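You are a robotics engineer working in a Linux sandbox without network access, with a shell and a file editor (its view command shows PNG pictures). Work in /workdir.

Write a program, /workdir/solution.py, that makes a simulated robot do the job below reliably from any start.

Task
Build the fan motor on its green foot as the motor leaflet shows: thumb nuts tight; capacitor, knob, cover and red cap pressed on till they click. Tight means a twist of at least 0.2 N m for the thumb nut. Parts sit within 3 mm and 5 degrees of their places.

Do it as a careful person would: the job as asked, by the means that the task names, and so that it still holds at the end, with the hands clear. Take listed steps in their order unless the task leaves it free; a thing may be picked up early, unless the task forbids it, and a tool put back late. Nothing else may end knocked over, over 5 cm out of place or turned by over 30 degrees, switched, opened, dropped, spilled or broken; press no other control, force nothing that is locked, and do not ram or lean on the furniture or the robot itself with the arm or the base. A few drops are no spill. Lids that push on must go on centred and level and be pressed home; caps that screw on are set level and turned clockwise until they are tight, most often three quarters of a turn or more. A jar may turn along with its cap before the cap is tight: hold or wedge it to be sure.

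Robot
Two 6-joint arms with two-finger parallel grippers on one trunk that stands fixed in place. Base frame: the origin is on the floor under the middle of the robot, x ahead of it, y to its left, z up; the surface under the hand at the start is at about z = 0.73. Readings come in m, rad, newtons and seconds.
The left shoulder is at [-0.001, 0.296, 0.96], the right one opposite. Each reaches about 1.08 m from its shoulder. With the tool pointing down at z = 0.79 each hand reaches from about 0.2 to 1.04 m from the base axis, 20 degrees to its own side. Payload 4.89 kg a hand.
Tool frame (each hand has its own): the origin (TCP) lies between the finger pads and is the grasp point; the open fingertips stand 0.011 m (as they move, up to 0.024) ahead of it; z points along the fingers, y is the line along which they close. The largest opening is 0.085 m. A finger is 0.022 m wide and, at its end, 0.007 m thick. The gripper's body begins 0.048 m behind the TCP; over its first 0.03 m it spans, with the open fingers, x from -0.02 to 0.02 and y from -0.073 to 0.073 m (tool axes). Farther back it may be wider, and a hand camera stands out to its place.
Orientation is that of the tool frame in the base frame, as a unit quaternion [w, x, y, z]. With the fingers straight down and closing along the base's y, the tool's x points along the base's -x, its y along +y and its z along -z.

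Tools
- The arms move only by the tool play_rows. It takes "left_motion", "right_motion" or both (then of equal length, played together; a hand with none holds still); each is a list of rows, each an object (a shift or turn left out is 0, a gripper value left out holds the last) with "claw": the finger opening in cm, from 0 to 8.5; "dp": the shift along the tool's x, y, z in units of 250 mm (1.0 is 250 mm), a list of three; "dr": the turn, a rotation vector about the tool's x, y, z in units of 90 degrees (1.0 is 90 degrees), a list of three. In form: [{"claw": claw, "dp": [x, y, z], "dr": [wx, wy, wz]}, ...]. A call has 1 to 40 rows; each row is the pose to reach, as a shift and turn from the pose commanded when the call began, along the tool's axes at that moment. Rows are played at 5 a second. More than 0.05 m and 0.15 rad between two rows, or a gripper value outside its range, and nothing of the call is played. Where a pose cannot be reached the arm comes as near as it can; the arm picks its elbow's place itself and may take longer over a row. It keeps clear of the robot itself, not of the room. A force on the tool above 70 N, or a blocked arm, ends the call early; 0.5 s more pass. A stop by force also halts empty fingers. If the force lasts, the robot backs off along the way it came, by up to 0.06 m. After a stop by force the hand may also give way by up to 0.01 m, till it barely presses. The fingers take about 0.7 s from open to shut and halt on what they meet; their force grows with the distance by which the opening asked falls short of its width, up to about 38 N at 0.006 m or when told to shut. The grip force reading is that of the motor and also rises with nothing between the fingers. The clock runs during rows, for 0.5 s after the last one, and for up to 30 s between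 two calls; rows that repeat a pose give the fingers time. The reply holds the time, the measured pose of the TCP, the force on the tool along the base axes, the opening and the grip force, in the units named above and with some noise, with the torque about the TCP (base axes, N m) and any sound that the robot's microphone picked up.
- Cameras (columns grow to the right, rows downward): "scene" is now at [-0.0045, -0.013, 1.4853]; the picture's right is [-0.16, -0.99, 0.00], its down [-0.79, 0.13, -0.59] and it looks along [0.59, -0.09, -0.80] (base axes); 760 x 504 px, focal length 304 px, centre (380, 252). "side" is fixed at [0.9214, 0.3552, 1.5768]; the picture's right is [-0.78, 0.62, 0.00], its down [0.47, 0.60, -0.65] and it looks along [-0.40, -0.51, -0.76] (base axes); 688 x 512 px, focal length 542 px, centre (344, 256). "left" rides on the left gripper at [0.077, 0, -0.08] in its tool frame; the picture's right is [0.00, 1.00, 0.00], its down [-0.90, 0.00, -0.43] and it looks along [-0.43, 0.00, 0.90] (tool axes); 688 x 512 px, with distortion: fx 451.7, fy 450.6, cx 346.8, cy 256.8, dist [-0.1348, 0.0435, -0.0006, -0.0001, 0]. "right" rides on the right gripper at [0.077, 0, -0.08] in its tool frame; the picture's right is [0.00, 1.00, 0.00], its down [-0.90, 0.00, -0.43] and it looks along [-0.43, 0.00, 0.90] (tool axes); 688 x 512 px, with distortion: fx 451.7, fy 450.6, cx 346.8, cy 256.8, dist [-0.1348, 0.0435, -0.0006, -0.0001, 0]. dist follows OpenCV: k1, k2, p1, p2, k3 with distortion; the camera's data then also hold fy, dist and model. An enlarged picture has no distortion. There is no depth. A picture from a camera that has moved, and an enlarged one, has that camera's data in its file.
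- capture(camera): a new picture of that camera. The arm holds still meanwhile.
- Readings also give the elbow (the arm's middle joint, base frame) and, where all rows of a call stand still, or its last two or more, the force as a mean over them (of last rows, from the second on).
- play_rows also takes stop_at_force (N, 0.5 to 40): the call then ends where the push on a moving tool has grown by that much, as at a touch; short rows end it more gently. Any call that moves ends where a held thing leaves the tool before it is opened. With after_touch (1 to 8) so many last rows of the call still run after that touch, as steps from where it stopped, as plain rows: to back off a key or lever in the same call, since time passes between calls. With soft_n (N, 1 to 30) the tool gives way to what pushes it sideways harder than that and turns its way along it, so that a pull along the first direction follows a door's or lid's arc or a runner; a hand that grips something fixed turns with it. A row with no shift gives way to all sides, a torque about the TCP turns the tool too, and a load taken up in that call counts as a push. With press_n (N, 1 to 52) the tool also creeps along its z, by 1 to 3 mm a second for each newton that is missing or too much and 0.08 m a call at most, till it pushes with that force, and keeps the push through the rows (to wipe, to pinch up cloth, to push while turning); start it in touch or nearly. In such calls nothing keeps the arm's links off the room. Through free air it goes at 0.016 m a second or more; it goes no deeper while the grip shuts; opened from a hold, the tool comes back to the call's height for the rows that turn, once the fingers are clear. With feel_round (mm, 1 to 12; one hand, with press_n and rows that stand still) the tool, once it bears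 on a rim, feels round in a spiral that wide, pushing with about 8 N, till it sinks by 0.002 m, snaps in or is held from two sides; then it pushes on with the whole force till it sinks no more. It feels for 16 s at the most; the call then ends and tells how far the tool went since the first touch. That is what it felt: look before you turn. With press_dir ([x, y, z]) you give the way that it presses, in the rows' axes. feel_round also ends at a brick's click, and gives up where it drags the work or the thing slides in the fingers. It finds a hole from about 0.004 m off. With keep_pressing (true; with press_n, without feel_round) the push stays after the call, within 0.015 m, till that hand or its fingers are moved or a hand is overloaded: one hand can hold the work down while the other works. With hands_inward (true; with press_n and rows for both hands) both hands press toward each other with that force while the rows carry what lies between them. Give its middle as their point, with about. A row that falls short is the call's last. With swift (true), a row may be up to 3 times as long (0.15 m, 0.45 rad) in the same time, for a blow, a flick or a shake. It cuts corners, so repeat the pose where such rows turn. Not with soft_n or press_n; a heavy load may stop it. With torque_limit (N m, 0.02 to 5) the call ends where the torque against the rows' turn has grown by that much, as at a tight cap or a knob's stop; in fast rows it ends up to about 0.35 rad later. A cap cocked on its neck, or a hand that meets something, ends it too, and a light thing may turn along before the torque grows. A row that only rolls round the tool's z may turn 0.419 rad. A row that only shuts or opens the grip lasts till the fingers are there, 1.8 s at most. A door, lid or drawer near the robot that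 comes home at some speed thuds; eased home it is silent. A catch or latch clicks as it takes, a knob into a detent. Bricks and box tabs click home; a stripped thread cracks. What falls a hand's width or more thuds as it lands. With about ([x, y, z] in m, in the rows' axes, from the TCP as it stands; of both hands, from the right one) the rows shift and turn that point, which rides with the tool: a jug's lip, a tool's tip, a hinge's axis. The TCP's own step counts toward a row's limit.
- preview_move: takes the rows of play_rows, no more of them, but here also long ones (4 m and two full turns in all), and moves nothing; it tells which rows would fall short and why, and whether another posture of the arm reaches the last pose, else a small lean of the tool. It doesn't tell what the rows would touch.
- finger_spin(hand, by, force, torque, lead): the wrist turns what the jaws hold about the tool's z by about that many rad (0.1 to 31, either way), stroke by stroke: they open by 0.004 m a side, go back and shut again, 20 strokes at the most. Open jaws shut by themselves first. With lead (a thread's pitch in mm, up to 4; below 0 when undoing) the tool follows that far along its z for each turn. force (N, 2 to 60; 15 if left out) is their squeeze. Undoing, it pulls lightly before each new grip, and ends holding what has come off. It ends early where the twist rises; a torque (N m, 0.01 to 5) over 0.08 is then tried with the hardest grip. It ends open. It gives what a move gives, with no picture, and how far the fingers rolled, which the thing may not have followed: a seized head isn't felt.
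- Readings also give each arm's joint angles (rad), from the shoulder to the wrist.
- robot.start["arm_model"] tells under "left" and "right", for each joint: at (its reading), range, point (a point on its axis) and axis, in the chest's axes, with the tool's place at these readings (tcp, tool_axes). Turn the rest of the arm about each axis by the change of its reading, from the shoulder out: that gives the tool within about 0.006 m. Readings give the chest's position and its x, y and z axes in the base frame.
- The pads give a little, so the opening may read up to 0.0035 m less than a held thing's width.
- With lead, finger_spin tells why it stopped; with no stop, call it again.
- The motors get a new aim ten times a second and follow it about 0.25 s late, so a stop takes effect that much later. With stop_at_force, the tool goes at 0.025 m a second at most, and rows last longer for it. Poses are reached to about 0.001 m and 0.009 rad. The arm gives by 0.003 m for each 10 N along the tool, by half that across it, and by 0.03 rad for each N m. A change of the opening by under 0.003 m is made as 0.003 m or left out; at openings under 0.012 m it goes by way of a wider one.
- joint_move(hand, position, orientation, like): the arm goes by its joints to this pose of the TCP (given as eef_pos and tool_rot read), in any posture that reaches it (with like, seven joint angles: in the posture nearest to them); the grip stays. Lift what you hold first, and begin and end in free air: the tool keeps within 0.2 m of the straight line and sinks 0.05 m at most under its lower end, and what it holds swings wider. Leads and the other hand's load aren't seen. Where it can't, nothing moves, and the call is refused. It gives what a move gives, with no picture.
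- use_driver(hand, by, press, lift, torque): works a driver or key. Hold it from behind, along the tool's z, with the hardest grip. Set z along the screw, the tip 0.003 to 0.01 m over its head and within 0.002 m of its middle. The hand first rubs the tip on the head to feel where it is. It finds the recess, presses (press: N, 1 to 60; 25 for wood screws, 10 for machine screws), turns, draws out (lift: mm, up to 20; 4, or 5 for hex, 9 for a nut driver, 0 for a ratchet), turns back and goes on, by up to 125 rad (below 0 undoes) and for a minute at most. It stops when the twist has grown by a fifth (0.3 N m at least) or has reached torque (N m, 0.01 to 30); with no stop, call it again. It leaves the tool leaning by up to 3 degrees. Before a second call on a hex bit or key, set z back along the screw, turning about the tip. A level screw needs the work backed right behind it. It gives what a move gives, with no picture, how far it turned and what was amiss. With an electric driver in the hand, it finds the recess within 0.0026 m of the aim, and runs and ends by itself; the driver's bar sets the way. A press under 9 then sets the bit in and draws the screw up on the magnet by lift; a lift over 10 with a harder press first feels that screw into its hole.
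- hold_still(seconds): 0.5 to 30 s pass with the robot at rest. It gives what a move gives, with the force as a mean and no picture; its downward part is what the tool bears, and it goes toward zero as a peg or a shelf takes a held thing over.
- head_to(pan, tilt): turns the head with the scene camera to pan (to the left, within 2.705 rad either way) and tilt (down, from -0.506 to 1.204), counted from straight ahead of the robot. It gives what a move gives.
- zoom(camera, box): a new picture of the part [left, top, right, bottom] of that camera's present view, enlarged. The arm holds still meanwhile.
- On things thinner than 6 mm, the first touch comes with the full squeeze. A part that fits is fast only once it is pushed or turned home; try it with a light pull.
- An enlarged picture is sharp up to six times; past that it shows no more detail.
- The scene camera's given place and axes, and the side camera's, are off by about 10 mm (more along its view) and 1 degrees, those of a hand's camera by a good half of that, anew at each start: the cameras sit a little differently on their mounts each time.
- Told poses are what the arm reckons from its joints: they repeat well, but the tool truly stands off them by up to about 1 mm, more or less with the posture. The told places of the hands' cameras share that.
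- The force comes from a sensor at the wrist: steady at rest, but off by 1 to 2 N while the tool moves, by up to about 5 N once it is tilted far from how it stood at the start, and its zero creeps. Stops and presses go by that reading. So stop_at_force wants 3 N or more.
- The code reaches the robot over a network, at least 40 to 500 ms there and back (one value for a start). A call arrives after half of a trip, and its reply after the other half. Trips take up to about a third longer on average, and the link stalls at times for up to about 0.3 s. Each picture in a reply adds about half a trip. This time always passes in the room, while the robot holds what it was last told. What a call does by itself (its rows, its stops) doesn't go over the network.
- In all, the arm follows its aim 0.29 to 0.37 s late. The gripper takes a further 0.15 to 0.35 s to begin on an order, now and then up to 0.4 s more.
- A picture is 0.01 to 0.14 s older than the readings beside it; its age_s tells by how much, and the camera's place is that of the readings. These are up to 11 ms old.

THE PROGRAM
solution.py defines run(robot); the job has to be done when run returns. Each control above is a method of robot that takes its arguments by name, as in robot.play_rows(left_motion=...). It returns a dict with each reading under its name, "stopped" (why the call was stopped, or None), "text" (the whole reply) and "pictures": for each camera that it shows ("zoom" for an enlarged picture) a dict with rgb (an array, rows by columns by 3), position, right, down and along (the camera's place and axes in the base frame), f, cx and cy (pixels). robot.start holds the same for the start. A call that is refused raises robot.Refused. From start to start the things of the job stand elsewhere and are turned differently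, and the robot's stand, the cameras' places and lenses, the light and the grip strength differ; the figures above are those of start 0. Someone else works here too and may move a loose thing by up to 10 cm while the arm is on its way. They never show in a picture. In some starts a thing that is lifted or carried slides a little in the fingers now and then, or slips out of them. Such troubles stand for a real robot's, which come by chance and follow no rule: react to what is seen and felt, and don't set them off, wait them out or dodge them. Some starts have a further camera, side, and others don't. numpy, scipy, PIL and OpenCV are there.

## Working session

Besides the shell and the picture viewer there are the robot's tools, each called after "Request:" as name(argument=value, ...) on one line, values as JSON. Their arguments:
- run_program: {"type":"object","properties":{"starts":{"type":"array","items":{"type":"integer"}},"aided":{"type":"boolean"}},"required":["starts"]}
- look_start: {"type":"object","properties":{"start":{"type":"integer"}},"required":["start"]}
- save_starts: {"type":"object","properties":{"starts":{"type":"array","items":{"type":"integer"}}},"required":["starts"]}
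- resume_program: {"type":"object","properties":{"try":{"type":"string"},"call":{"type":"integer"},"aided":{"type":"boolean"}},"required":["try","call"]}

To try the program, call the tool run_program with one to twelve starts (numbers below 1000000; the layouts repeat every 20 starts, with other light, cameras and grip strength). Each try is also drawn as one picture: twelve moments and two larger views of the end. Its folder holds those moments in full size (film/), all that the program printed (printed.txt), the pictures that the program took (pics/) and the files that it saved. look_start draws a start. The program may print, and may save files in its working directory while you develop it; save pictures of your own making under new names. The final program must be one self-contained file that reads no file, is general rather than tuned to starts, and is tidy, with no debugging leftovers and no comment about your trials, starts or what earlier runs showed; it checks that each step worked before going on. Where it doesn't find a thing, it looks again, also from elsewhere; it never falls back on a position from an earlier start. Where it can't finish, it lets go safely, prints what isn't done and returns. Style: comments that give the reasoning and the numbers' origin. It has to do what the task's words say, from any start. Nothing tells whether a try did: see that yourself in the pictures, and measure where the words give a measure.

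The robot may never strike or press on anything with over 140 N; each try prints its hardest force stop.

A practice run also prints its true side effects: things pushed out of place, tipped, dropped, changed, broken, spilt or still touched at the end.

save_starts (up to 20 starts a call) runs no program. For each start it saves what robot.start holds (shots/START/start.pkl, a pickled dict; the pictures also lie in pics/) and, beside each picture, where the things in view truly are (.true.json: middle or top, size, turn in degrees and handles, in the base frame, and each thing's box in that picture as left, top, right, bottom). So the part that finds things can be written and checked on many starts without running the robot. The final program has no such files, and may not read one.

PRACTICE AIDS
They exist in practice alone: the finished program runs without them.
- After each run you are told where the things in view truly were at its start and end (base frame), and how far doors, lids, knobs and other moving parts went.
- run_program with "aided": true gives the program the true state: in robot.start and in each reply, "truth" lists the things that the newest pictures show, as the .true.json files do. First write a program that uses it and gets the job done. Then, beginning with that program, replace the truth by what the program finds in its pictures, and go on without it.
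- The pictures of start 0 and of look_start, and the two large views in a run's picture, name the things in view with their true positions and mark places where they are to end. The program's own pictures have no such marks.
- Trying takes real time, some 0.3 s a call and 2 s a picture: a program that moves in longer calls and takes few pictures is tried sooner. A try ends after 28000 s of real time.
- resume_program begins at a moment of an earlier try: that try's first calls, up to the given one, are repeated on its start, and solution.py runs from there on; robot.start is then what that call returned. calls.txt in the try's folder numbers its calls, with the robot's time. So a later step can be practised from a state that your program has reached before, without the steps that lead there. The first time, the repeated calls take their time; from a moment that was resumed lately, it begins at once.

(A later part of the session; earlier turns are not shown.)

View /workdir/pics/t.png

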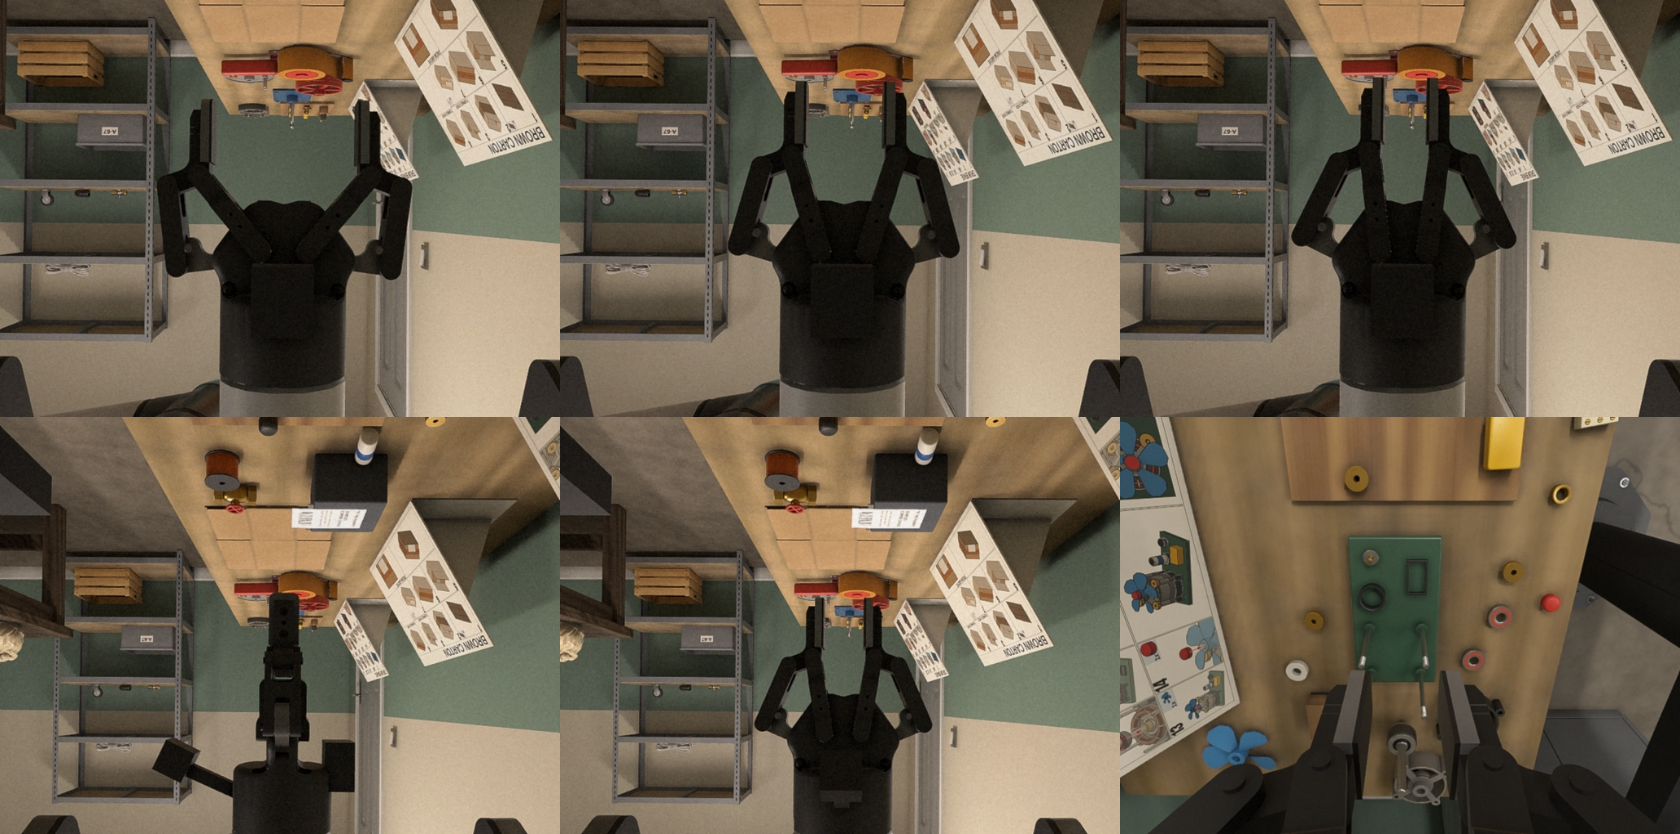

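```bash
cd /workdir; ls; wc -l src/* dev/*.py
```

```text
dev
pics
runs
shots
solution.py
src
start0
   95 src/10_geometry.py
  115 src/20_shape.py
  149 src/40_vision.py
   61 dev/base0.py
   57 dev/geofit.py
   72 dev/multi.py
   14 dev/t1.py
   15 dev/t2.py
   22 dev/t3.py
   21 dev/vtools.py
  621 total
```

```bash
cd /workdir; cat src/10_geometry.py src/20_shape.py src/40_vision.py
```

```text
import itertools
import math

import cv2
import numpy as np
from scipy.spatial.transform import Rotation

# Lengths are in mm, angles in rad and forces in N; readings are converted as they come in.
X, Y, Z = np.eye(3)
PI = math.pi


# ---------------------------------------------------------------------------------------------
# Geometry
# ---------------------------------------------------------------------------------------------

def vec(*values):
    return np.array(values, float)


def norm(v):
    return float(np.linalg.norm(v))


def unit(v):
    return v / np.maximum(np.linalg.norm(v, axis=-1, keepdims=True), 1e-12)


def rot(v):
    """The rotation matrix of a rotation vector."""
    return cv2.Rodrigues(np.asarray(v, float))[0]


def rotvec(R):
    return Rotation.from_matrix(R).as_rotvec()


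def heading(angle):
    return vec(math.cos(angle), math.sin(angle), 0)


def wrap(angle, period=2 * PI):
    return (angle + period / 2) % period - period / 2


def angle_between(a, b):
    return math.atan2(norm(np.cross(a, b)), float(a @ b))


def shortest_turn(a, b):
    """The rotation vector that turns direction a into direction b by the shortest way."""
    axis = np.cross(a, b)
    return unit(axis if norm(axis) > 1e-9 else np.cross(a, vec(1, .3, .1))) * angle_between(a, b)


class Pose:
    """A frame: its axes are the columns of R, its origin is p."""

    def __init__(self, p=(0, 0, 0), R=None):
        self.p = np.array(p, float)
        self.R = np.eye(3) if R is None else R

    def __matmul__(self, other):
        return Pose(self(other.p), self.R @ other.R)

    def __call__(self, points):
        return np.asarray(points, float) @ self.R.T + self.p

    def inv(self):
        return Pose(-self.p @ self.R, self.R.T)

    def shifted(self, by):
        return Pose(self.p + by, self.R)

    def turned(self, turn, about):
        R = rot(turn)
        return Pose(about + R @ (self.p - about), R @ self.R)

    @property
    def axis(self):
        return self.R[:, 2]

    @property
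    def tilt(self):
        return angle_between(self.axis, Z)

    @property
    def yaw(self):
        """The turn about the vertical that is left when the tilt is taken out."""
        R = rot(shortest_turn(self.axis, Z)) @ self.R
        return math.atan2(R[1, 0], R[0, 0])


def upright(p, yaw=0.):
    return Pose(p, rot(Z * yaw))


# ---------------------------------------------------------------------------------------------
# Shapes: what edges a thing shows to a camera, and what it hides
# ---------------------------------------------------------------------------------------------

class Shape:
    """A thing made of upright tubes and boxes, with points along its edges.

    An edge point is [centre of the edge's rounding, tangent, the normals of the two faces that
    meet there, radius of the rounding, length of edge that it stands for]. A wall point is
    [point on a tube's axis, radius, length]; where its outline lies depends on the view.
    """

    def __init__(self, spacing=1.5):
        self.spacing = spacing
        self.edges, self.walls = np.zeros((0, 14)), np.zeros((0, 5))
        self.tubes, self.boxes = np.zeros((0, 6)), np.zeros((0, 7))

    def _edge(self, centre, tangent, face1, face2, rounding, length):
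        columns = np.broadcast_arrays(centre, tangent, face1, face2)
        tail = np.tile([rounding, length], (len(centre), 1))
        self.edges = np.vstack([self.edges, np.hstack(columns + (tail,))])

    def circle(self, r, z, at=(0, 0), out=0, up=1, rounding=0., trust=1.):
        """A rim whose faces look outward/inward and up/down; with one of them 0, a painted line."""
        n = max(12, round(2 * PI * r / self.spacing))
        a = (np.arange(n) + .5) * 2 * PI / n
        radial = np.stack([np.cos(a), np.sin(a), 0 * a], 1)
        centre = vec(*at, z - up * rounding) + radial * (r - out * rounding)
        self._edge(centre, np.cross(Z, radial), radial * out if out else Z * up,
                   Z * up if up else radial * out, rounding, trust * 2 * PI * r / n)
        return self

    def line(self, a, b, face1, face2, rounding=0., trust=1.):
        n = max(2, round(norm(b - a) / self.spacing))
        centre = a + np.outer((np.arange(n) + .5) / n, b - a)
        self._edge(centre, unit(b - a), face1, face2, rounding, trust * norm(b - a) / n)
        return self

    def tube(self, r, z0, z1, bore=0., at=(0, 0), top=.4, bottom=.4, mouth=.4, trust=1.):
        """top, bottom and mouth are the roundings of its rims; None where it has no rim there."""
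        self.tubes = np.vstack([self.tubes, [*at, bore, r, z0, z1]])
        for z, up, rounding in ((z1, 1, top), (z0, -1, bottom)):
            if rounding is not None:
                self.circle(r, z, at, 1, up, rounding, trust)
                if bore and mouth is not None:
                    self.circle(bore, z, at, -1, up, mouth, trust)
        z0, z1 = z0 + (bottom or 0), z1 - (top or 0)
        if z1 - z0 > 1:
            n = max(1, round((z1 - z0) / self.spacing))
            rows = [[*at, z0 + (i + .5) * (z1 - z0) / n, r, trust * (z1 - z0) / n] for i in range(n)]
            self.walls = np.vstack([self.walls, rows])
        return self

    def box(self, length, width, z0, z1, at=(0, 0), yaw=0., rounding=.4, trust=1., along=(0, 1, 2)):
        """along names the axes of the box whose edges count."""
        half, centre = vec(length, width, z1 - z0) / 2, vec(*at, (z0 + z1) / 2)
        self.boxes = np.vstack([self.boxes, [*centre, *half, yaw]])
        axes, inner = rot(Z * yaw).T, half - rounding
        for i in along:
            j, k = (i + 1) % 3, (i + 2) % 3
            for sj, sk in itertools.product((-1, 1), repeat=2):
                middle = centre + sj * inner[j] * axes[j] + sk * inner[k] * axes[k]
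                self.line(middle - inner[i] * axes[i], middle + inner[i] * axes[i],
                          sj * axes[j], sk * axes[k], rounding, trust)
        return self

    def outline(self, eye, every=1):
        """Points, tangents and weights of the edges that face an eye given in the shape's frame."""
        e = self.edges[::every]
        sight = unit(eye - e[:, :3])
        a, b = np.sum(e[:, 6:9] * sight, 1), np.sum(e[:, 9:12] * sight, 1)
        crease = np.minimum(a, b) > 0
        normal = unit(np.where(crease[:, None], e[:, 6:9] + e[:, 9:12],
                               abs(b)[:, None] * e[:, 6:9] + abs(a)[:, None] * e[:, 9:12]))
        # Between two lit faces a rounding shows anywhere on its width, or not at all.
        weight = e[:, 13] * np.where(crease, 1 / (1 + (e[:, 12] / .5) ** 2), 1)
        keep = (np.maximum(a, b) > .05) & ~(crease & (e[:, 12] > 1.3))
        points, tangents = [(e[:, :3] + e[:, 12:13] * normal)[keep]], [e[keep, 3:6]]
        weights = [weight[keep]]
        w = self.walls[::every]
        toward = (eye - w[:, :3]) * [1, 1, 0]
        cosine = w[:, 3:4] / np.maximum(np.linalg.norm(toward, axis=1, keepdims=True), 1e-9)
        keep = cosine[:, 0] < .9
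        w, toward, cosine = w[keep], unit(toward[keep]), cosine[keep]
        for side in (-1, 1):
            normal = toward * cosine + side * np.cross(Z, toward) * np.sqrt(1 - cosine ** 2)
            points.append(w[:, :3] + w[:, 3:4] * normal)
            tangents.append(np.tile(Z, (len(w), 1)))
            weights.append(w[:, 4])
        return np.vstack(points), np.vstack(tangents), np.concatenate(weights) * every

    def hides(self, points, eye, shrink):
        """Which points the shape, made smaller all round by shrink, hides from the eye."""
        ray = eye - points + 1e-9
        hidden = np.zeros(len(points), bool)
        if len(self.tubes):
            cx, cy, bore, r, z0, z1 = self.tubes.T[:, :, None]
            px, py = points[:, 0] - cx, points[:, 1] - cy
            a = ray[:, 0] ** 2 + ray[:, 1] ** 2
            b, c = px * ray[:, 0] + py * ray[:, 1], px ** 2 + py ** 2
            root = np.sqrt(np.maximum(b * b - a * (c - (r - shrink) ** 2), 0))
            low, high = (z0 + shrink - points[:, 2]) / ray[:, 2], (z1 - shrink - points[:, 2]) / ray[:, 2]
            t0 = np.maximum(np.maximum((-b - root) / a, np.minimum(low, high)), 0)
            t1 = np.minimum(np.minimum((-b + root) / a, np.maximum(low, high)), 1)
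            widest = np.maximum(a * t0 ** 2 + 2 * b * t0, a * t1 ** 2 + 2 * b * t1) + c
            hidden |= np.any((t1 > t0) & (widest > np.where(bore > 0, (bore + shrink) ** 2, -1)), 0)
        for box in self.boxes:
            R = rot(Z * box[6])
            p, d = (points - box[:3]) @ R, ray @ R + 1e-9
            low, high = (shrink - box[3:6] - p) / d, (box[3:6] - shrink - p) / d
            hidden |= (np.minimum(np.maximum(low, high).min(1), 1)
                       > np.maximum(np.minimum(low, high).max(1), 0))
        return hidden


# ---------------------------------------------------------------------------------------------
# Pictures, and fitting shapes to them
# ---------------------------------------------------------------------------------------------

class View:
    """An undistorted picture, its camera's frame (right, down, along) and what stands in the way."""

    def __init__(self, rgb, camera, f, centre, blockers=()):
        self.rgb, self.camera, self.f, self.centre = rgb, camera, f, np.array(centre, float)
        self.blockers = list(blockers)
        self.size = vec(rgb.shape[1], rgb.shape[0])
        self._slopes = {}

    def project(self, points):
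        """Pixels and depths of points."""
        local = self.camera.inv()(points)
        depth = np.maximum(local[..., 2], 1)
        return local[..., :2] / depth[..., None] * self.f + self.centre, depth

    def ray(self, pixel):
        return self.camera.R @ vec(*(np.asarray(pixel) - self.centre) / self.f, 1)

    def locate(self, pixel, z):
        ray = self.ray(pixel)
        return self.camera.p + ray * (z - self.camera.p[2]) / ray[2]

    def inside(self, pixels, margin=3):
        return np.all((pixels > margin) & (pixels < self.size - 1 - margin), -1)

    def slopes(self, level):
        """Colour slopes of the picture halved level times, in units of a just clear edge."""
        if level not in self._slopes:
            image = self.rgb.astype(np.float32)
            for _ in range(level):
                image = cv2.pyrDown(image)
            image = cv2.GaussianBlur(image, (0, 0), .8 if level == 0 else .5)
            gx, gy = (cv2.Sobel(image, cv2.CV_32F, *d, scale=1 / 8) for d in ((1, 0), (0, 1)))
            grain = np.median(np.sqrt(np.sum(gx[::3, ::3] ** 2 + gy[::3, ::3] ** 2, 2)))
            clear = np.float32(1.5 + 2 * grain)
            self._slopes[level] = gx / clear, gy / clear
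        return self._slopes[level]

    def edges(self, shape, pose, blockers=(), every=1):
        """The visible edge points of a shape: places, pixels, normals in the picture, depths, weights."""
        eye = pose.inv()(self.camera.p)
        points, tangents, weights = shape.outline(eye, every)
        keep = ~shape.hides(points, eye, .3)
        points, tangents, weights = pose(points[keep]), tangents[keep] @ pose.R.T, weights[keep]
        pixels, depth = self.project(points)
        step = self.project(points + .1 * tangents)[0] - pixels
        # An edge that runs toward the camera shows only part of its length.
        weights = weights * np.minimum(np.linalg.norm(step, axis=1) * depth / self.f / .1, 1)
        keep = self.inside(pixels) & (depth > 20)
        for other, where in [*self.blockers, *blockers]:
            back = where.inv()
            keep[keep] = ~other.hides(back(points[keep]), back(self.camera.p), -.2)
        normals = unit(step[:, ::-1] * [1, -1])
        return points[keep], pixels[keep], normals[keep], depth[keep], weights[keep]

    def response(self, level, pixels, normals):
        """At pixels (n, k, 2): the colour slope across edges, and how much it looks like such an edge."""
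        at = (pixels / 2 ** level).astype(np.float32)
        gx, gy = (cv2.remap(g, at, None, cv2.INTER_LINEAR) for g in self.slopes(level))
        nx, ny = normals.astype(np.float32).T[:, :, None, None]
        across = np.einsum('nkc,nkc->nk', *[gx * nx + gy * ny] * 2)
        total = np.einsum('nkc,nkc->nk', gx, gx) + np.einsum('nkc,nkc->nk', gy, gy) + 1e-6
        return np.sqrt(across), across / (across + 1) * (across / total) ** 4

    def match(self, shape, pose, reach, blockers=(), every=1):
        """Looks up to reach mm to both sides of each edge point for the edge in the picture.

        Gives the points, the directions in space in which they should move, how far, the
        weights of the points and the quality of what was found (0 to 1).
        """
        points, pixels, normals, depth, weights = self.edges(shape, pose, blockers, every)
        if len(points) < 4:
            return None
        span = max(reach * self.f / np.median(depth), 2.)
        level = int(np.clip(math.log2(span / 3.5), 0, 4))
        offsets = np.linspace(-1.15, 1.15, 21) * span
        slope, quality = self.response(level, pixels[:, None] + offsets[:, None] * normals[:, None], normals)
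        peak = (slope[:, 1:-1] >= slope[:, :-2]) & (slope[:, 1:-1] > slope[:, 2:])
        merit = peak * (quality * slope ** .4 * np.exp(-1.5 * (offsets / span) ** 2))[:, 1:-1]
        row, best = np.arange(len(points)), merit.argmax(1) + 1
        left, middle, right = slope[row, best - 1], slope[row, best], slope[row, best + 1]
        between = np.clip((left - right) / 2 / np.minimum(left - 2 * middle + right, -1e-6), -.5, .5)
        miss = (offsets[best] + between * (offsets[1] - offsets[0])) * depth / self.f
        slant = np.sum(normals * (pixels - self.centre), 1) / self.f
        directions = np.column_stack([normals, -slant]) @ self.camera.R.T
        return points, directions, miss, weights, quality[row, best] * peak[row, best - 1]


def stiffness(shift, turn, frame=None):
    """The weight of a belief about a pose, from its spreads along and about the frame's axes."""
    R = np.eye(3) if frame is None else frame
    weight = np.zeros((6, 6))
    for block, spread in ((slice(0, 3), shift), (slice(3, 6), turn)):
        weight[block, block] = R @ np.diag(np.ones(3) / np.square(spread)) @ R.T
    return weight


# Edges stand about 0.15 mm off the model (facets, light on roundings), alike over some 8 mm.
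EDGE_WEIGHT = 1 / (8 * .15 ** 2)


def robust_solve(J, miss, weight, reach, prior, pull):
    """Least squares for J @ step = miss that ignores stray edges; prior ties step to pull."""
    step = np.zeros(J.shape[1])
    for width in (1., .6, .4, .3):
        w = weight / (1 + ((miss - J @ step) / max(width * reach, .15)) ** 2) ** 2
        # A coarse stage knows less than a fine one.
        w = w * EDGE_WEIGHT / max(1., reach) ** 2
        step = np.linalg.solve((J.T * w) @ J + prior, (J.T * w) @ miss + prior @ pull)
    return step


def fit(shape, pose, views, prior, reaches, blockers=(), anchor=None, pivot=(0, 0, 0), every=1):
    """Moves the pose till the shape's edges lie on those of the views.

    prior (see stiffness) ties the shape's point pivot and its axes to the pose anchor.
    """
    anchor = anchor or pose
    for reach in reaches:
        found = [m for m in (v.match(shape, pose, reach, blockers, every) for v in views) if m]
        if not found:
            break
        points, directions, miss, weights, quality = (np.concatenate(c) for c in zip(*found))
        centre = pose(pivot)
        J = np.hstack([directions, np.cross(points - centre, directions)])
        pull = np.concatenate([anchor(pivot) - centre, rotvec(anchor.R @ pose.R.T)])
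        step = robust_solve(J, miss, weights * quality, reach, prior, pull)
        pose = pose.turned(step[3:], centre).shifted(step[:3])
    return pose


def support(shape, pose, views, blockers=(), reach=.6):
    """The share of the shape's visible edges that the views show where the pose puts them."""
    shown, length = 0., 0.
    for view in views:
        found = view.match(shape, pose, reach, blockers)
        if found:
            _, _, miss, weights, quality = found
            tolerance = max(.7 * reach, 1.2 * norm(pose.p - view.camera.p) / view.f)
            shown += np.sum(weights * quality * np.exp(-(miss / tolerance) ** 2))
            length += np.sum(weights)
    # A few mm of edge match anything.
    return shown / (length + 10)
```

```bash
cd /workdir; cat dev/base0.py dev/vtools.py dev/geofit.py dev/multi.py
```

```text
import numpy as np, time, os, pickle, cv2
from scipy.spatial.transform import Rotation as Rot
def quat_R(q): return Rot.from_quat([q[1],q[2],q[3],q[0]]).as_matrix()
def rot(v): return cv2.Rodrigues(np.asarray(v,float))[0]
def rotvec(R): return Rot.from_matrix(R).as_rotvec()
def Rz(a): return rot([0,0,a])
DOWN=np.diag([-1.,1,-1])
def down(yaw=0.,pitch=0.,roll=0.): return Rz(yaw)@DOWN@rot([0,pitch,0])@rot([roll,0,0])
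def split(R):
    a=-R[:,2];ax=np.cross([0,0,1.],a);n=np.linalg.norm(ax)
    sw=ax/max(n,1e-12)*np.arctan2(n,a[2]);T=rot(-sw)@R@DOWN
    return sw,np.arctan2(T[1,0],T[0,0])
LOG=open('log.txt','w')
def log(*a): print(*a,file=LOG,flush=True)
class Arm:
    def __init__(s,robot,h):
        s.robot=robot;s.h=h;s.read(robot.start);s.cp=s.p.copy();s.cR=s.R.copy()
        s.base=np.array([0.06,0.42 if h=='left' else -0.42])
    def read(s,r):
        s.r=r;s.p=np.array(r[s.h+'_eef_pos']);s.R=quat_R(r[s.h+'_tool_rot']);s.f=np.array(r[s.h+'_wrist_force']);s.w=r[s.h+'_grip_width'];s.q=np.array(r[s.h+'_joint angles'])
    def wrap(s,yaw,p):
        d=p[:2]-s.base;c=np.arctan2(d[1],d[0])+(0.2 if s.h=='left' else -0.25)
        return c+(yaw-c+np.pi)%(2*np.pi)-np.pi
    def go(s,p=None,R=None,claw=None,step=0.045,ang=0.13,hold=0,**kw):
        p=s.cp if p is None else np.array(p,float);R=s.cR if R is None else R
        s0,y0=split(s.cR);s1,y1=split(R);y0=s.wrap(y0,s.cp);y1=s.wrap(y1,p)
        n=max(1,int(np.ceil(max(np.linalg.norm(p-s.cp)/step,np.hypot(np.linalg.norm(s1-s0),y1-y0)/ang))))
        ts=[i/n for i in list(range(1,n+1))+[n]*hold]
        poses=[(s.cp+(p-s.cp)*t,rot(s0+(s1-s0)*t)@Rz(y0+(y1-y0)*t)@DOWN) for t in ts]
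        while poses:
            k=40
            for i,(a,b) in enumerate(poses[:40]):
                if np.linalg.norm(rotvec(s.cR.T@b))>3.0: k=i;break
            r=s.play(poses[:k],claw,**kw);poses=poses[k:]
            if s.short: break
        return r
    def play(s,poses,claw=None,**kw):
        rows=[]
        for p,R in poses:
            row={'dp':(s.cR.T@(p-s.cp)/0.25).tolist(),'dr':(rotvec(s.cR.T@R)/(np.pi/2)).tolist()}
            if claw is not None: row['claw']=claw*100
            rows.append(row)
        t=time.time()
        r=s.robot.play_rows(**{s.h+'_motion':rows},**kw);s.read(r)
        s.cp=p.copy();s.cR=R.copy()
        e=rotvec(s.R@R.T)
        log(s.h,len(rows),'rows real %.1f'%(time.time()-t),'t',r['time_s'],'p',s.p,'err',np.round((s.p-p)*1000,1),np.round(e,4),'f',s.f,'w',s.w,r[s.h+'_grasp_force'],r['stopped'])
        extra=[l for l in r['text'].split('\n') if not l.startswith(('left_','right_','time_s','chest','head','left joints','right joints'))]
        if extra: log('    ',extra)
        s.short=bool(r['stopped']) or np.linalg.norm(s.p-p)>0.003 or np.linalg.norm(e)>0.015
        if s.short: s.cp=s.p.copy();s.cR=s.R.copy()
        return r
CAM_P=np.array([0.077,0,-0.08]);CAM_A=np.array([-0.43,0,0.903])
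def look(arm,pt,d,yaw=0,pitch=0,roll=0):
    R=down(yaw,pitch,roll)
    return arm.go(np.array(pt)-R@(CAM_P+d*CAM_A),R,hold=1)
def back(p,u,v,z):
    d=p['along']+p['right']*(u-p['cx'])/p['f']+p['down']*(v-p['cy'])/p['f']
    return p['position']+d*(z-p['position'][2])/d[2]
def proj(p,X):
    d=np.array(X)-p['position'];return np.array([d@p['right'],d@p['down']])/(d@p['along'])*p['f']+[p['cx'],p['cy']]
import sys,pickle,glob,json,os,time
def load_src(*names):
    g={}
    for f in sorted(glob.glob('/workdir/src/*.py')):
        if not names or any(os.path.basename(f).startswith(n) for n in names):
            exec(compile(open(f).read(),f,'exec'),g)
    return g
def draw(view,items,blockers=(),scale=1):
    import cv2,numpy as np
    im=cv2.resize(view.rgb,None,fx=scale,fy=scale,interpolation=cv2.INTER_CUBIC) if scale!=1 else view.rgb.copy()
    cols=[(0,255,0),(255,0,255),(0,255,255),(255,0,0),(0,0,255)]
    for k,(sh,po) in enumerate(items):
        _,px,_,_,w=view.edges(sh,po,blockers)
        for u,v in (px+.5)*scale-.5: cv2.circle(im,(int(round(u*8)),int(round(v*8))),7,cols[k%5],-1,cv2.LINE_AA,3)
    return im
def sheet(ims,name,cols=2,size=None):
    import cv2,numpy as np
    size=size or (ims[0].shape[1],ims[0].shape[0])
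    ims=[cv2.resize(i,size,interpolation=cv2.INTER_AREA) for i in ims]
    while len(ims)%cols: ims.append(ims[0]*0)
    cv2.imwrite('/workdir/pics/'+name+'.png',np.vstack([np.hstack(ims[i:i+cols]) for i in range(0,len(ims),cols)])[...,::-1])
from vtools import *
globals().update(load_src('10','20','40'))
np.set_printoptions(precision=2,suppress=True,linewidth=170)
D=pickle.load(open('/workdir/dev/geo0.pkl','rb'))
def told(p):
    R=np.column_stack([p['right'],p['down'],p['along']]);u,_,vt=np.linalg.svd(R)
    return Pose(p['position']*1000,u@vt)
def mkview(p,corr=None):
    v=View(p['rgb'],told(p)@(corr or Pose()),p['f'],(p['cx']-.5,p['cy']-.5));v.told=told(p);return v
def bundle(build,par,pose,views,corr,reaches,free_cam=True,fix=(),sig=None,pose_prior=None,per_view=0.5,fixed_base=False):
    """joint fit of shape params, pose, camera correction, per-view shifts"""
    names=[k for k in par if k not in fix];par=dict(par);par0=dict(par);nv=len(views);off=np.zeros((nv,3));pose0=pose
    for reach in reaches:
        sh=build(**par);alts=[build(**{**par,k:par[k]+1e-4}) for k in names]
        Js=[];ms=[];ws=[]
        for i,v in enumerate(views):
            v.camera=(v.told@corr).shifted(off[i])
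            m=v.match(sh,pose,reach)
            if m is None: continue
            P,dirs,miss,w,q=m
            eye=pose.inv()(v.camera.p);A=sh.outline(eye)[0];Aw=pose(A)
            from scipy.spatial import cKDTree
            idx=cKDTree(Aw).query(P)[1]
            Jp=[]
            for a in alts:
                B=a.outline(eye)[0]
                if B.shape!=A.shape: B=B[cKDTree(B).query(A)[1]];B=np.where(np.linalg.norm(B-A,axis=1,keepdims=True)>1e-2,A,B)
                Jp.append(np.sum(((B-A)[idx]@pose.R.T)*dirs,1)/1e-4)
            Jo=np.hstack([dirs,np.cross(P-pose.p,dirs)])
            Jc=-np.hstack([dirs@v.camera.R,np.cross(P-v.camera.p,dirs)@v.camera.R])
            Jv=np.zeros((len(P),3*nv));Jv[:,3*i:3*i+3]=-dirs
            Js.append(np.hstack([Jo,Jc,Jv,np.array(Jp).T.reshape(len(P),-1)]));ms.append(miss);ws.append(w*q)
        J=np.vstack(Js);miss=np.concatenate(ms);w=np.concatenate(ws)
        s=np.r_[pose_prior if pose_prior is not None else [30,30,30,.3,.3,.3],[6]*3+[.02]*3 if free_cam else [1e-5]*6,[per_view]*3*nv,[1.5]*len(names)]
        pull=np.r_[pose0.p-pose.p,rotvec(pose0.R@pose.R.T),(-corr.p if free_cam else [0]*3),(-rotvec(corr.R) if free_cam else [0]*3),-off.ravel(),[(par0[k]-par[k])*.3 for k in names]]
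        st=robust_solve(J,miss,w,min(reach,1e9),np.diag(1/s**2),pull)
        pose=pose.turned(st[3:6],pose.p).shifted(st[:3]);corr=corr@Pose(st[6:9],rot(st[9:12]));off+=st[12:12+3*nv].reshape(-1,3)
        for k,d in zip(names,st[12+3*nv:]): par[k]+=d
    for i,v in enumerate(views): v.camera=(v.told@corr).shifted(off[i])
    r=miss-J@st
    print('rms %.3f'%np.sqrt(np.sum(w*r*r)/w.sum()),'support %.2f'%support(build(**par),pose,views),'pose',pose.p,np.degrees(rotvec(pose.R)),'maxoff %.2f'%abs(off).max())
    print('  ',', '.join(f'{k}={par[k]:.2f}' for k in par))
    return par,pose,corr,off
def foot(L=200,W=110,cy=-45,H=12,s=33.23,sr=3,sh=112,br=7,bh=20,rx=28,ry=-75,rr=16,ri=12.5,rh=24,px=28,py=-123,pr=9,ph=18,kr=3,kh=31,fx=-26,fy=-99,fl=43,fw=25,ft=3,fh=19):
    S=Shape(2.).box(W,L,0,H,(0,cy),rounding=1.)
    for a,b in itertools.product((-1,1),repeat=2):
        S.tube(br,H,bh,at=(a*s,b*s),bottom=0).tube(sr,bh,sh,at=(a*s,b*s),top=1.2,bottom=None)
    S.tube(rr,H,rh,ri,(rx,ry),bottom=0,mouth=.8).tube(pr,H,ph,at=(px,py),bottom=0).tube(kr,ph,kh,at=(px,py),top=1.,bottom=0)
    for a in(-1,1):
        S.box(ft,fl-2*ft,H,fh,(fx+a*(fw-ft)/2,fy),along=(1,)).box(fw,ft,H,fh,(fx,fy+a*(fl-ft)/2))
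    return S
import inspect
def defaults(f): return {k:float(v.default) for k,v in inspect.signature(f).parameters.items()}
if __name__=='__main__':
    V=[mkview(p) for p in D['foot']]
    pose=upright((565,-48,730),-.0)
    sheet([draw(v,[(foot(),pose)]) for v in V[:2]],'t')
from geofit import *
from scipy.spatial import cKDTree
class Ob:
    def __init__(s,/,name,build,pose,views,fix=(),pp=None,**over):
        s.name=name;s.build=build;s.par={**defaults(build),**over};s.par0=dict(s.par);s.pose=s.pose0=pose;s.views=views
        s.names=[] if fix=='all' else [k for k in s.par if k not in fix];s.pp=pp or [30,30,1e-3,1e-5,1e-5,.3];s.off=np.zeros((len(views),3));s.blockers=[]
def multi(obs,corr,reaches,free_cam=True,per_view=.3,shape=True,show=True):
    for reach in reaches:
        blocks=[]
        for o in obs:
            names=o.names if shape else [];nv=len(o.views);pose=o.pose
            sh=o.build(**o.par);alts=[o.build(**{**o.par,k:o.par[k]+1e-4}) for k in names];Js=[];Jc=[];ms=[];ws=[]
            for i,v in enumerate(o.views):
                v.camera=(v.told@corr).shifted(o.off[i]);m=v.match(sh,pose,reach,o.blockers)
                if m is None: continue
                P,dirs,miss,w,q=m
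                eye=pose.inv()(v.camera.p);A=sh.outline(eye)[0];idx=cKDTree(pose(A)).query(P)[1];Jp=[]
                for a in alts:
                    B=a.outline(eye)[0]
                    if B.shape!=A.shape: B=B[cKDTree(B).query(A)[1]]
                    B=np.where(np.linalg.norm(B-A,axis=1,keepdims=True)>1e-3,A,B)
                    Jp.append(np.sum(((B-A)[idx]@pose.R.T)*dirs,1)/1e-4)
                Jv=np.zeros((len(P),3*nv));Jv[:,3*i:3*i+3]=-dirs
                Js.append(np.hstack([dirs,np.cross(P-pose.p,dirs),Jv,np.array(Jp).T.reshape(len(P),-1)]))
                Jc.append(-np.hstack([dirs@v.camera.R,np.cross(P-v.camera.p,dirs)@v.camera.R]));ms.append(miss);ws.append(w*q)
            s=np.r_[o.pp,[per_view]*3*nv,[1.5]*len(names)]
            pull=np.r_[o.pose0.p-pose.p,rotvec(o.pose0.R@pose.R.T),-o.off.ravel(),[(o.par0[k]-o.par[k])*.3 for k in names]]
            blocks.append((np.vstack(Js),np.vstack(Jc),np.concatenate(ms),np.concatenate(ws),s,pull,names))
        from scipy.linalg import block_diag
        J=np.hstack([np.vstack([b[1] for b in blocks]),block_diag(*[b[0] for b in blocks])])
        miss=np.concatenate([b[2] for b in blocks]);w=np.concatenate([b[3] for b in blocks])
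        s=np.concatenate([[6]*3+[.02]*3 if free_cam else [1e-6]*6]+[b[4] for b in blocks])
        pull=np.concatenate([np.r_[-corr.p,-rotvec(corr.R)]*free_cam]+[b[5] for b in blocks])
        st=robust_solve(J,miss,w,reach,np.diag(1/s**2),pull);corr=corr@Pose(st[:3],rot(st[3:6]));k=6
        for o,b in zip(obs,blocks):
            d=st[k:k+len(b[4])];k+=len(d);nv=len(o.views)
            o.pose=o.pose.turned(d[3:6],o.pose.p).shifted(d[:3]);o.off+=d[6:6+3*nv].reshape(-1,3)
            for n,x in zip(b[6],d[6+3*nv:]): o.par[n]+=x
    for o in obs:
        for i,v in enumerate(o.views): v.camera=(v.told@corr).shifted(o.off[i])
        if show: print(o.name,'sup %.2f'%support(o.build(**o.par),o.pose,o.views),o.pose.p,'yaw %.1f'%np.degrees(o.pose.yaw),'off %.2f'%abs(o.off).max(),', '.join(f'{k}={x:.2f}' for k,x in o.par.items()))
    if show: print('corr',corr.p,np.degrees(rotvec(corr.R)))
    return corr
C4=[heading(PI/4+k*PI/2) for k in range(4)]
def black(R=42,ri=39,H=24,e=47,er=7,eb=3.6,hr=20,hb=16.3,hh=10,fl=3,hole=7,sw=10,sh=3):
    S=Shape().tube(R,0,H,ri).tube(hr,fl,hh,hb,mouth=.8,bottom=None).tube(hr,0,fl,hole,top=.2)
    for k,d in enumerate(C4): S.tube(er,0,H,eb,d[:2]*e).box(20,sw,0,sh,d[:2]*29.5,PI/4+k*PI/2,along=(0,))
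    return S
def stator(R=40,ri=22,z0=9,z1=33,e=47,er=7,eb=3.6,co=37,ci=24,H=42):
    S=Shape().tube(R,z0,z1,ri).tube(co,z1-3,H,ci,top=6,mouth=6,bottom=None).tube(co,0,z0+3,ci,top=None,mouth=6,bottom=6)
    for k,d in enumerate(C4): S.tube(er,z0,z1,eb,d[:2]*e)
    return S
def silver(R=42,ri=39,H=32,e=47,er=7,eb=3.6,hr=20.3,hz=22,br=12.7,bb=7,bh=42,sw=10):
    S=Shape().tube(R,0,H,ri).tube(hr,hz,H,7,mouth=None).tube(br,H,bh,bb,bottom=None)
    for k,d in enumerate(C4): S.tube(er,0,H,eb,d[:2]*e).box(19,sw,H-3,H,d[:2]*29.5,PI/4+k*PI/2,along=(0,))
    return S
def fan(r=13,b=6.2,H=20): return Shape(1.).tube(r,0,H,b,bottom=None)
def rotor(s=6,H=125,R=21,z0=20,z1=42,er=19.5,eb=12,ez=45,cr=8,cz=50):
    return Shape().tube(s,cz,H,top=1.5,bottom=None).tube(s,0,z0,top=None,bottom=1.).tube(R,z0,z1).tube(er,z1,ez,eb,bottom=None).tube(cr,z1,cz,bottom=None)
def block(L=60,W=60,H=30,h=6.5,z0=3): return Shape().box(L,W,z0,H).circle(h,H,out=-1)
def bearing(r=16,b=6.2,H=10,a=13.3,c=9.5): return Shape(1.).tube(r,0,H,b).circle(a,H).circle(c,H)
def nut(r=12.4,b=3.2,H=14,z=4): return Shape(1.).tube(r,z,H,b)
def ring(r=10,b=6.2,H=10): return Shape(1.).tube(r,0,H,b)
def terminal(L=36,W=18,H=15.5,sx=12,sy=4.5,sr=2.6):
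    S=Shape(1.).box(L,W,0,H,rounding=.6)
    for a in(-1,0,1):
        for b in(-1,1): S.circle(sr,H+.3,(a*sx,b*sy))
    return S
def cap(r=11,H=13,ro=2.5): return Shape(1.).tube(r,0,H,top=ro)
def knob(r=12.3,H=18,ro=2.5): return Shape(1.).tube(r,0,H,top=ro)
def capac(r=12,H=52,a=24,b=40,ro=1.5): return Shape(1.).tube(r,0,H,top=ro,bottom=ro).circle(r,a,out=1,up=0).circle(r,b,out=1,up=0)
def cover(L=50,W=32,H=22,ro=2.): return Shape(1.).box(L,W,0,H,rounding=ro)
```

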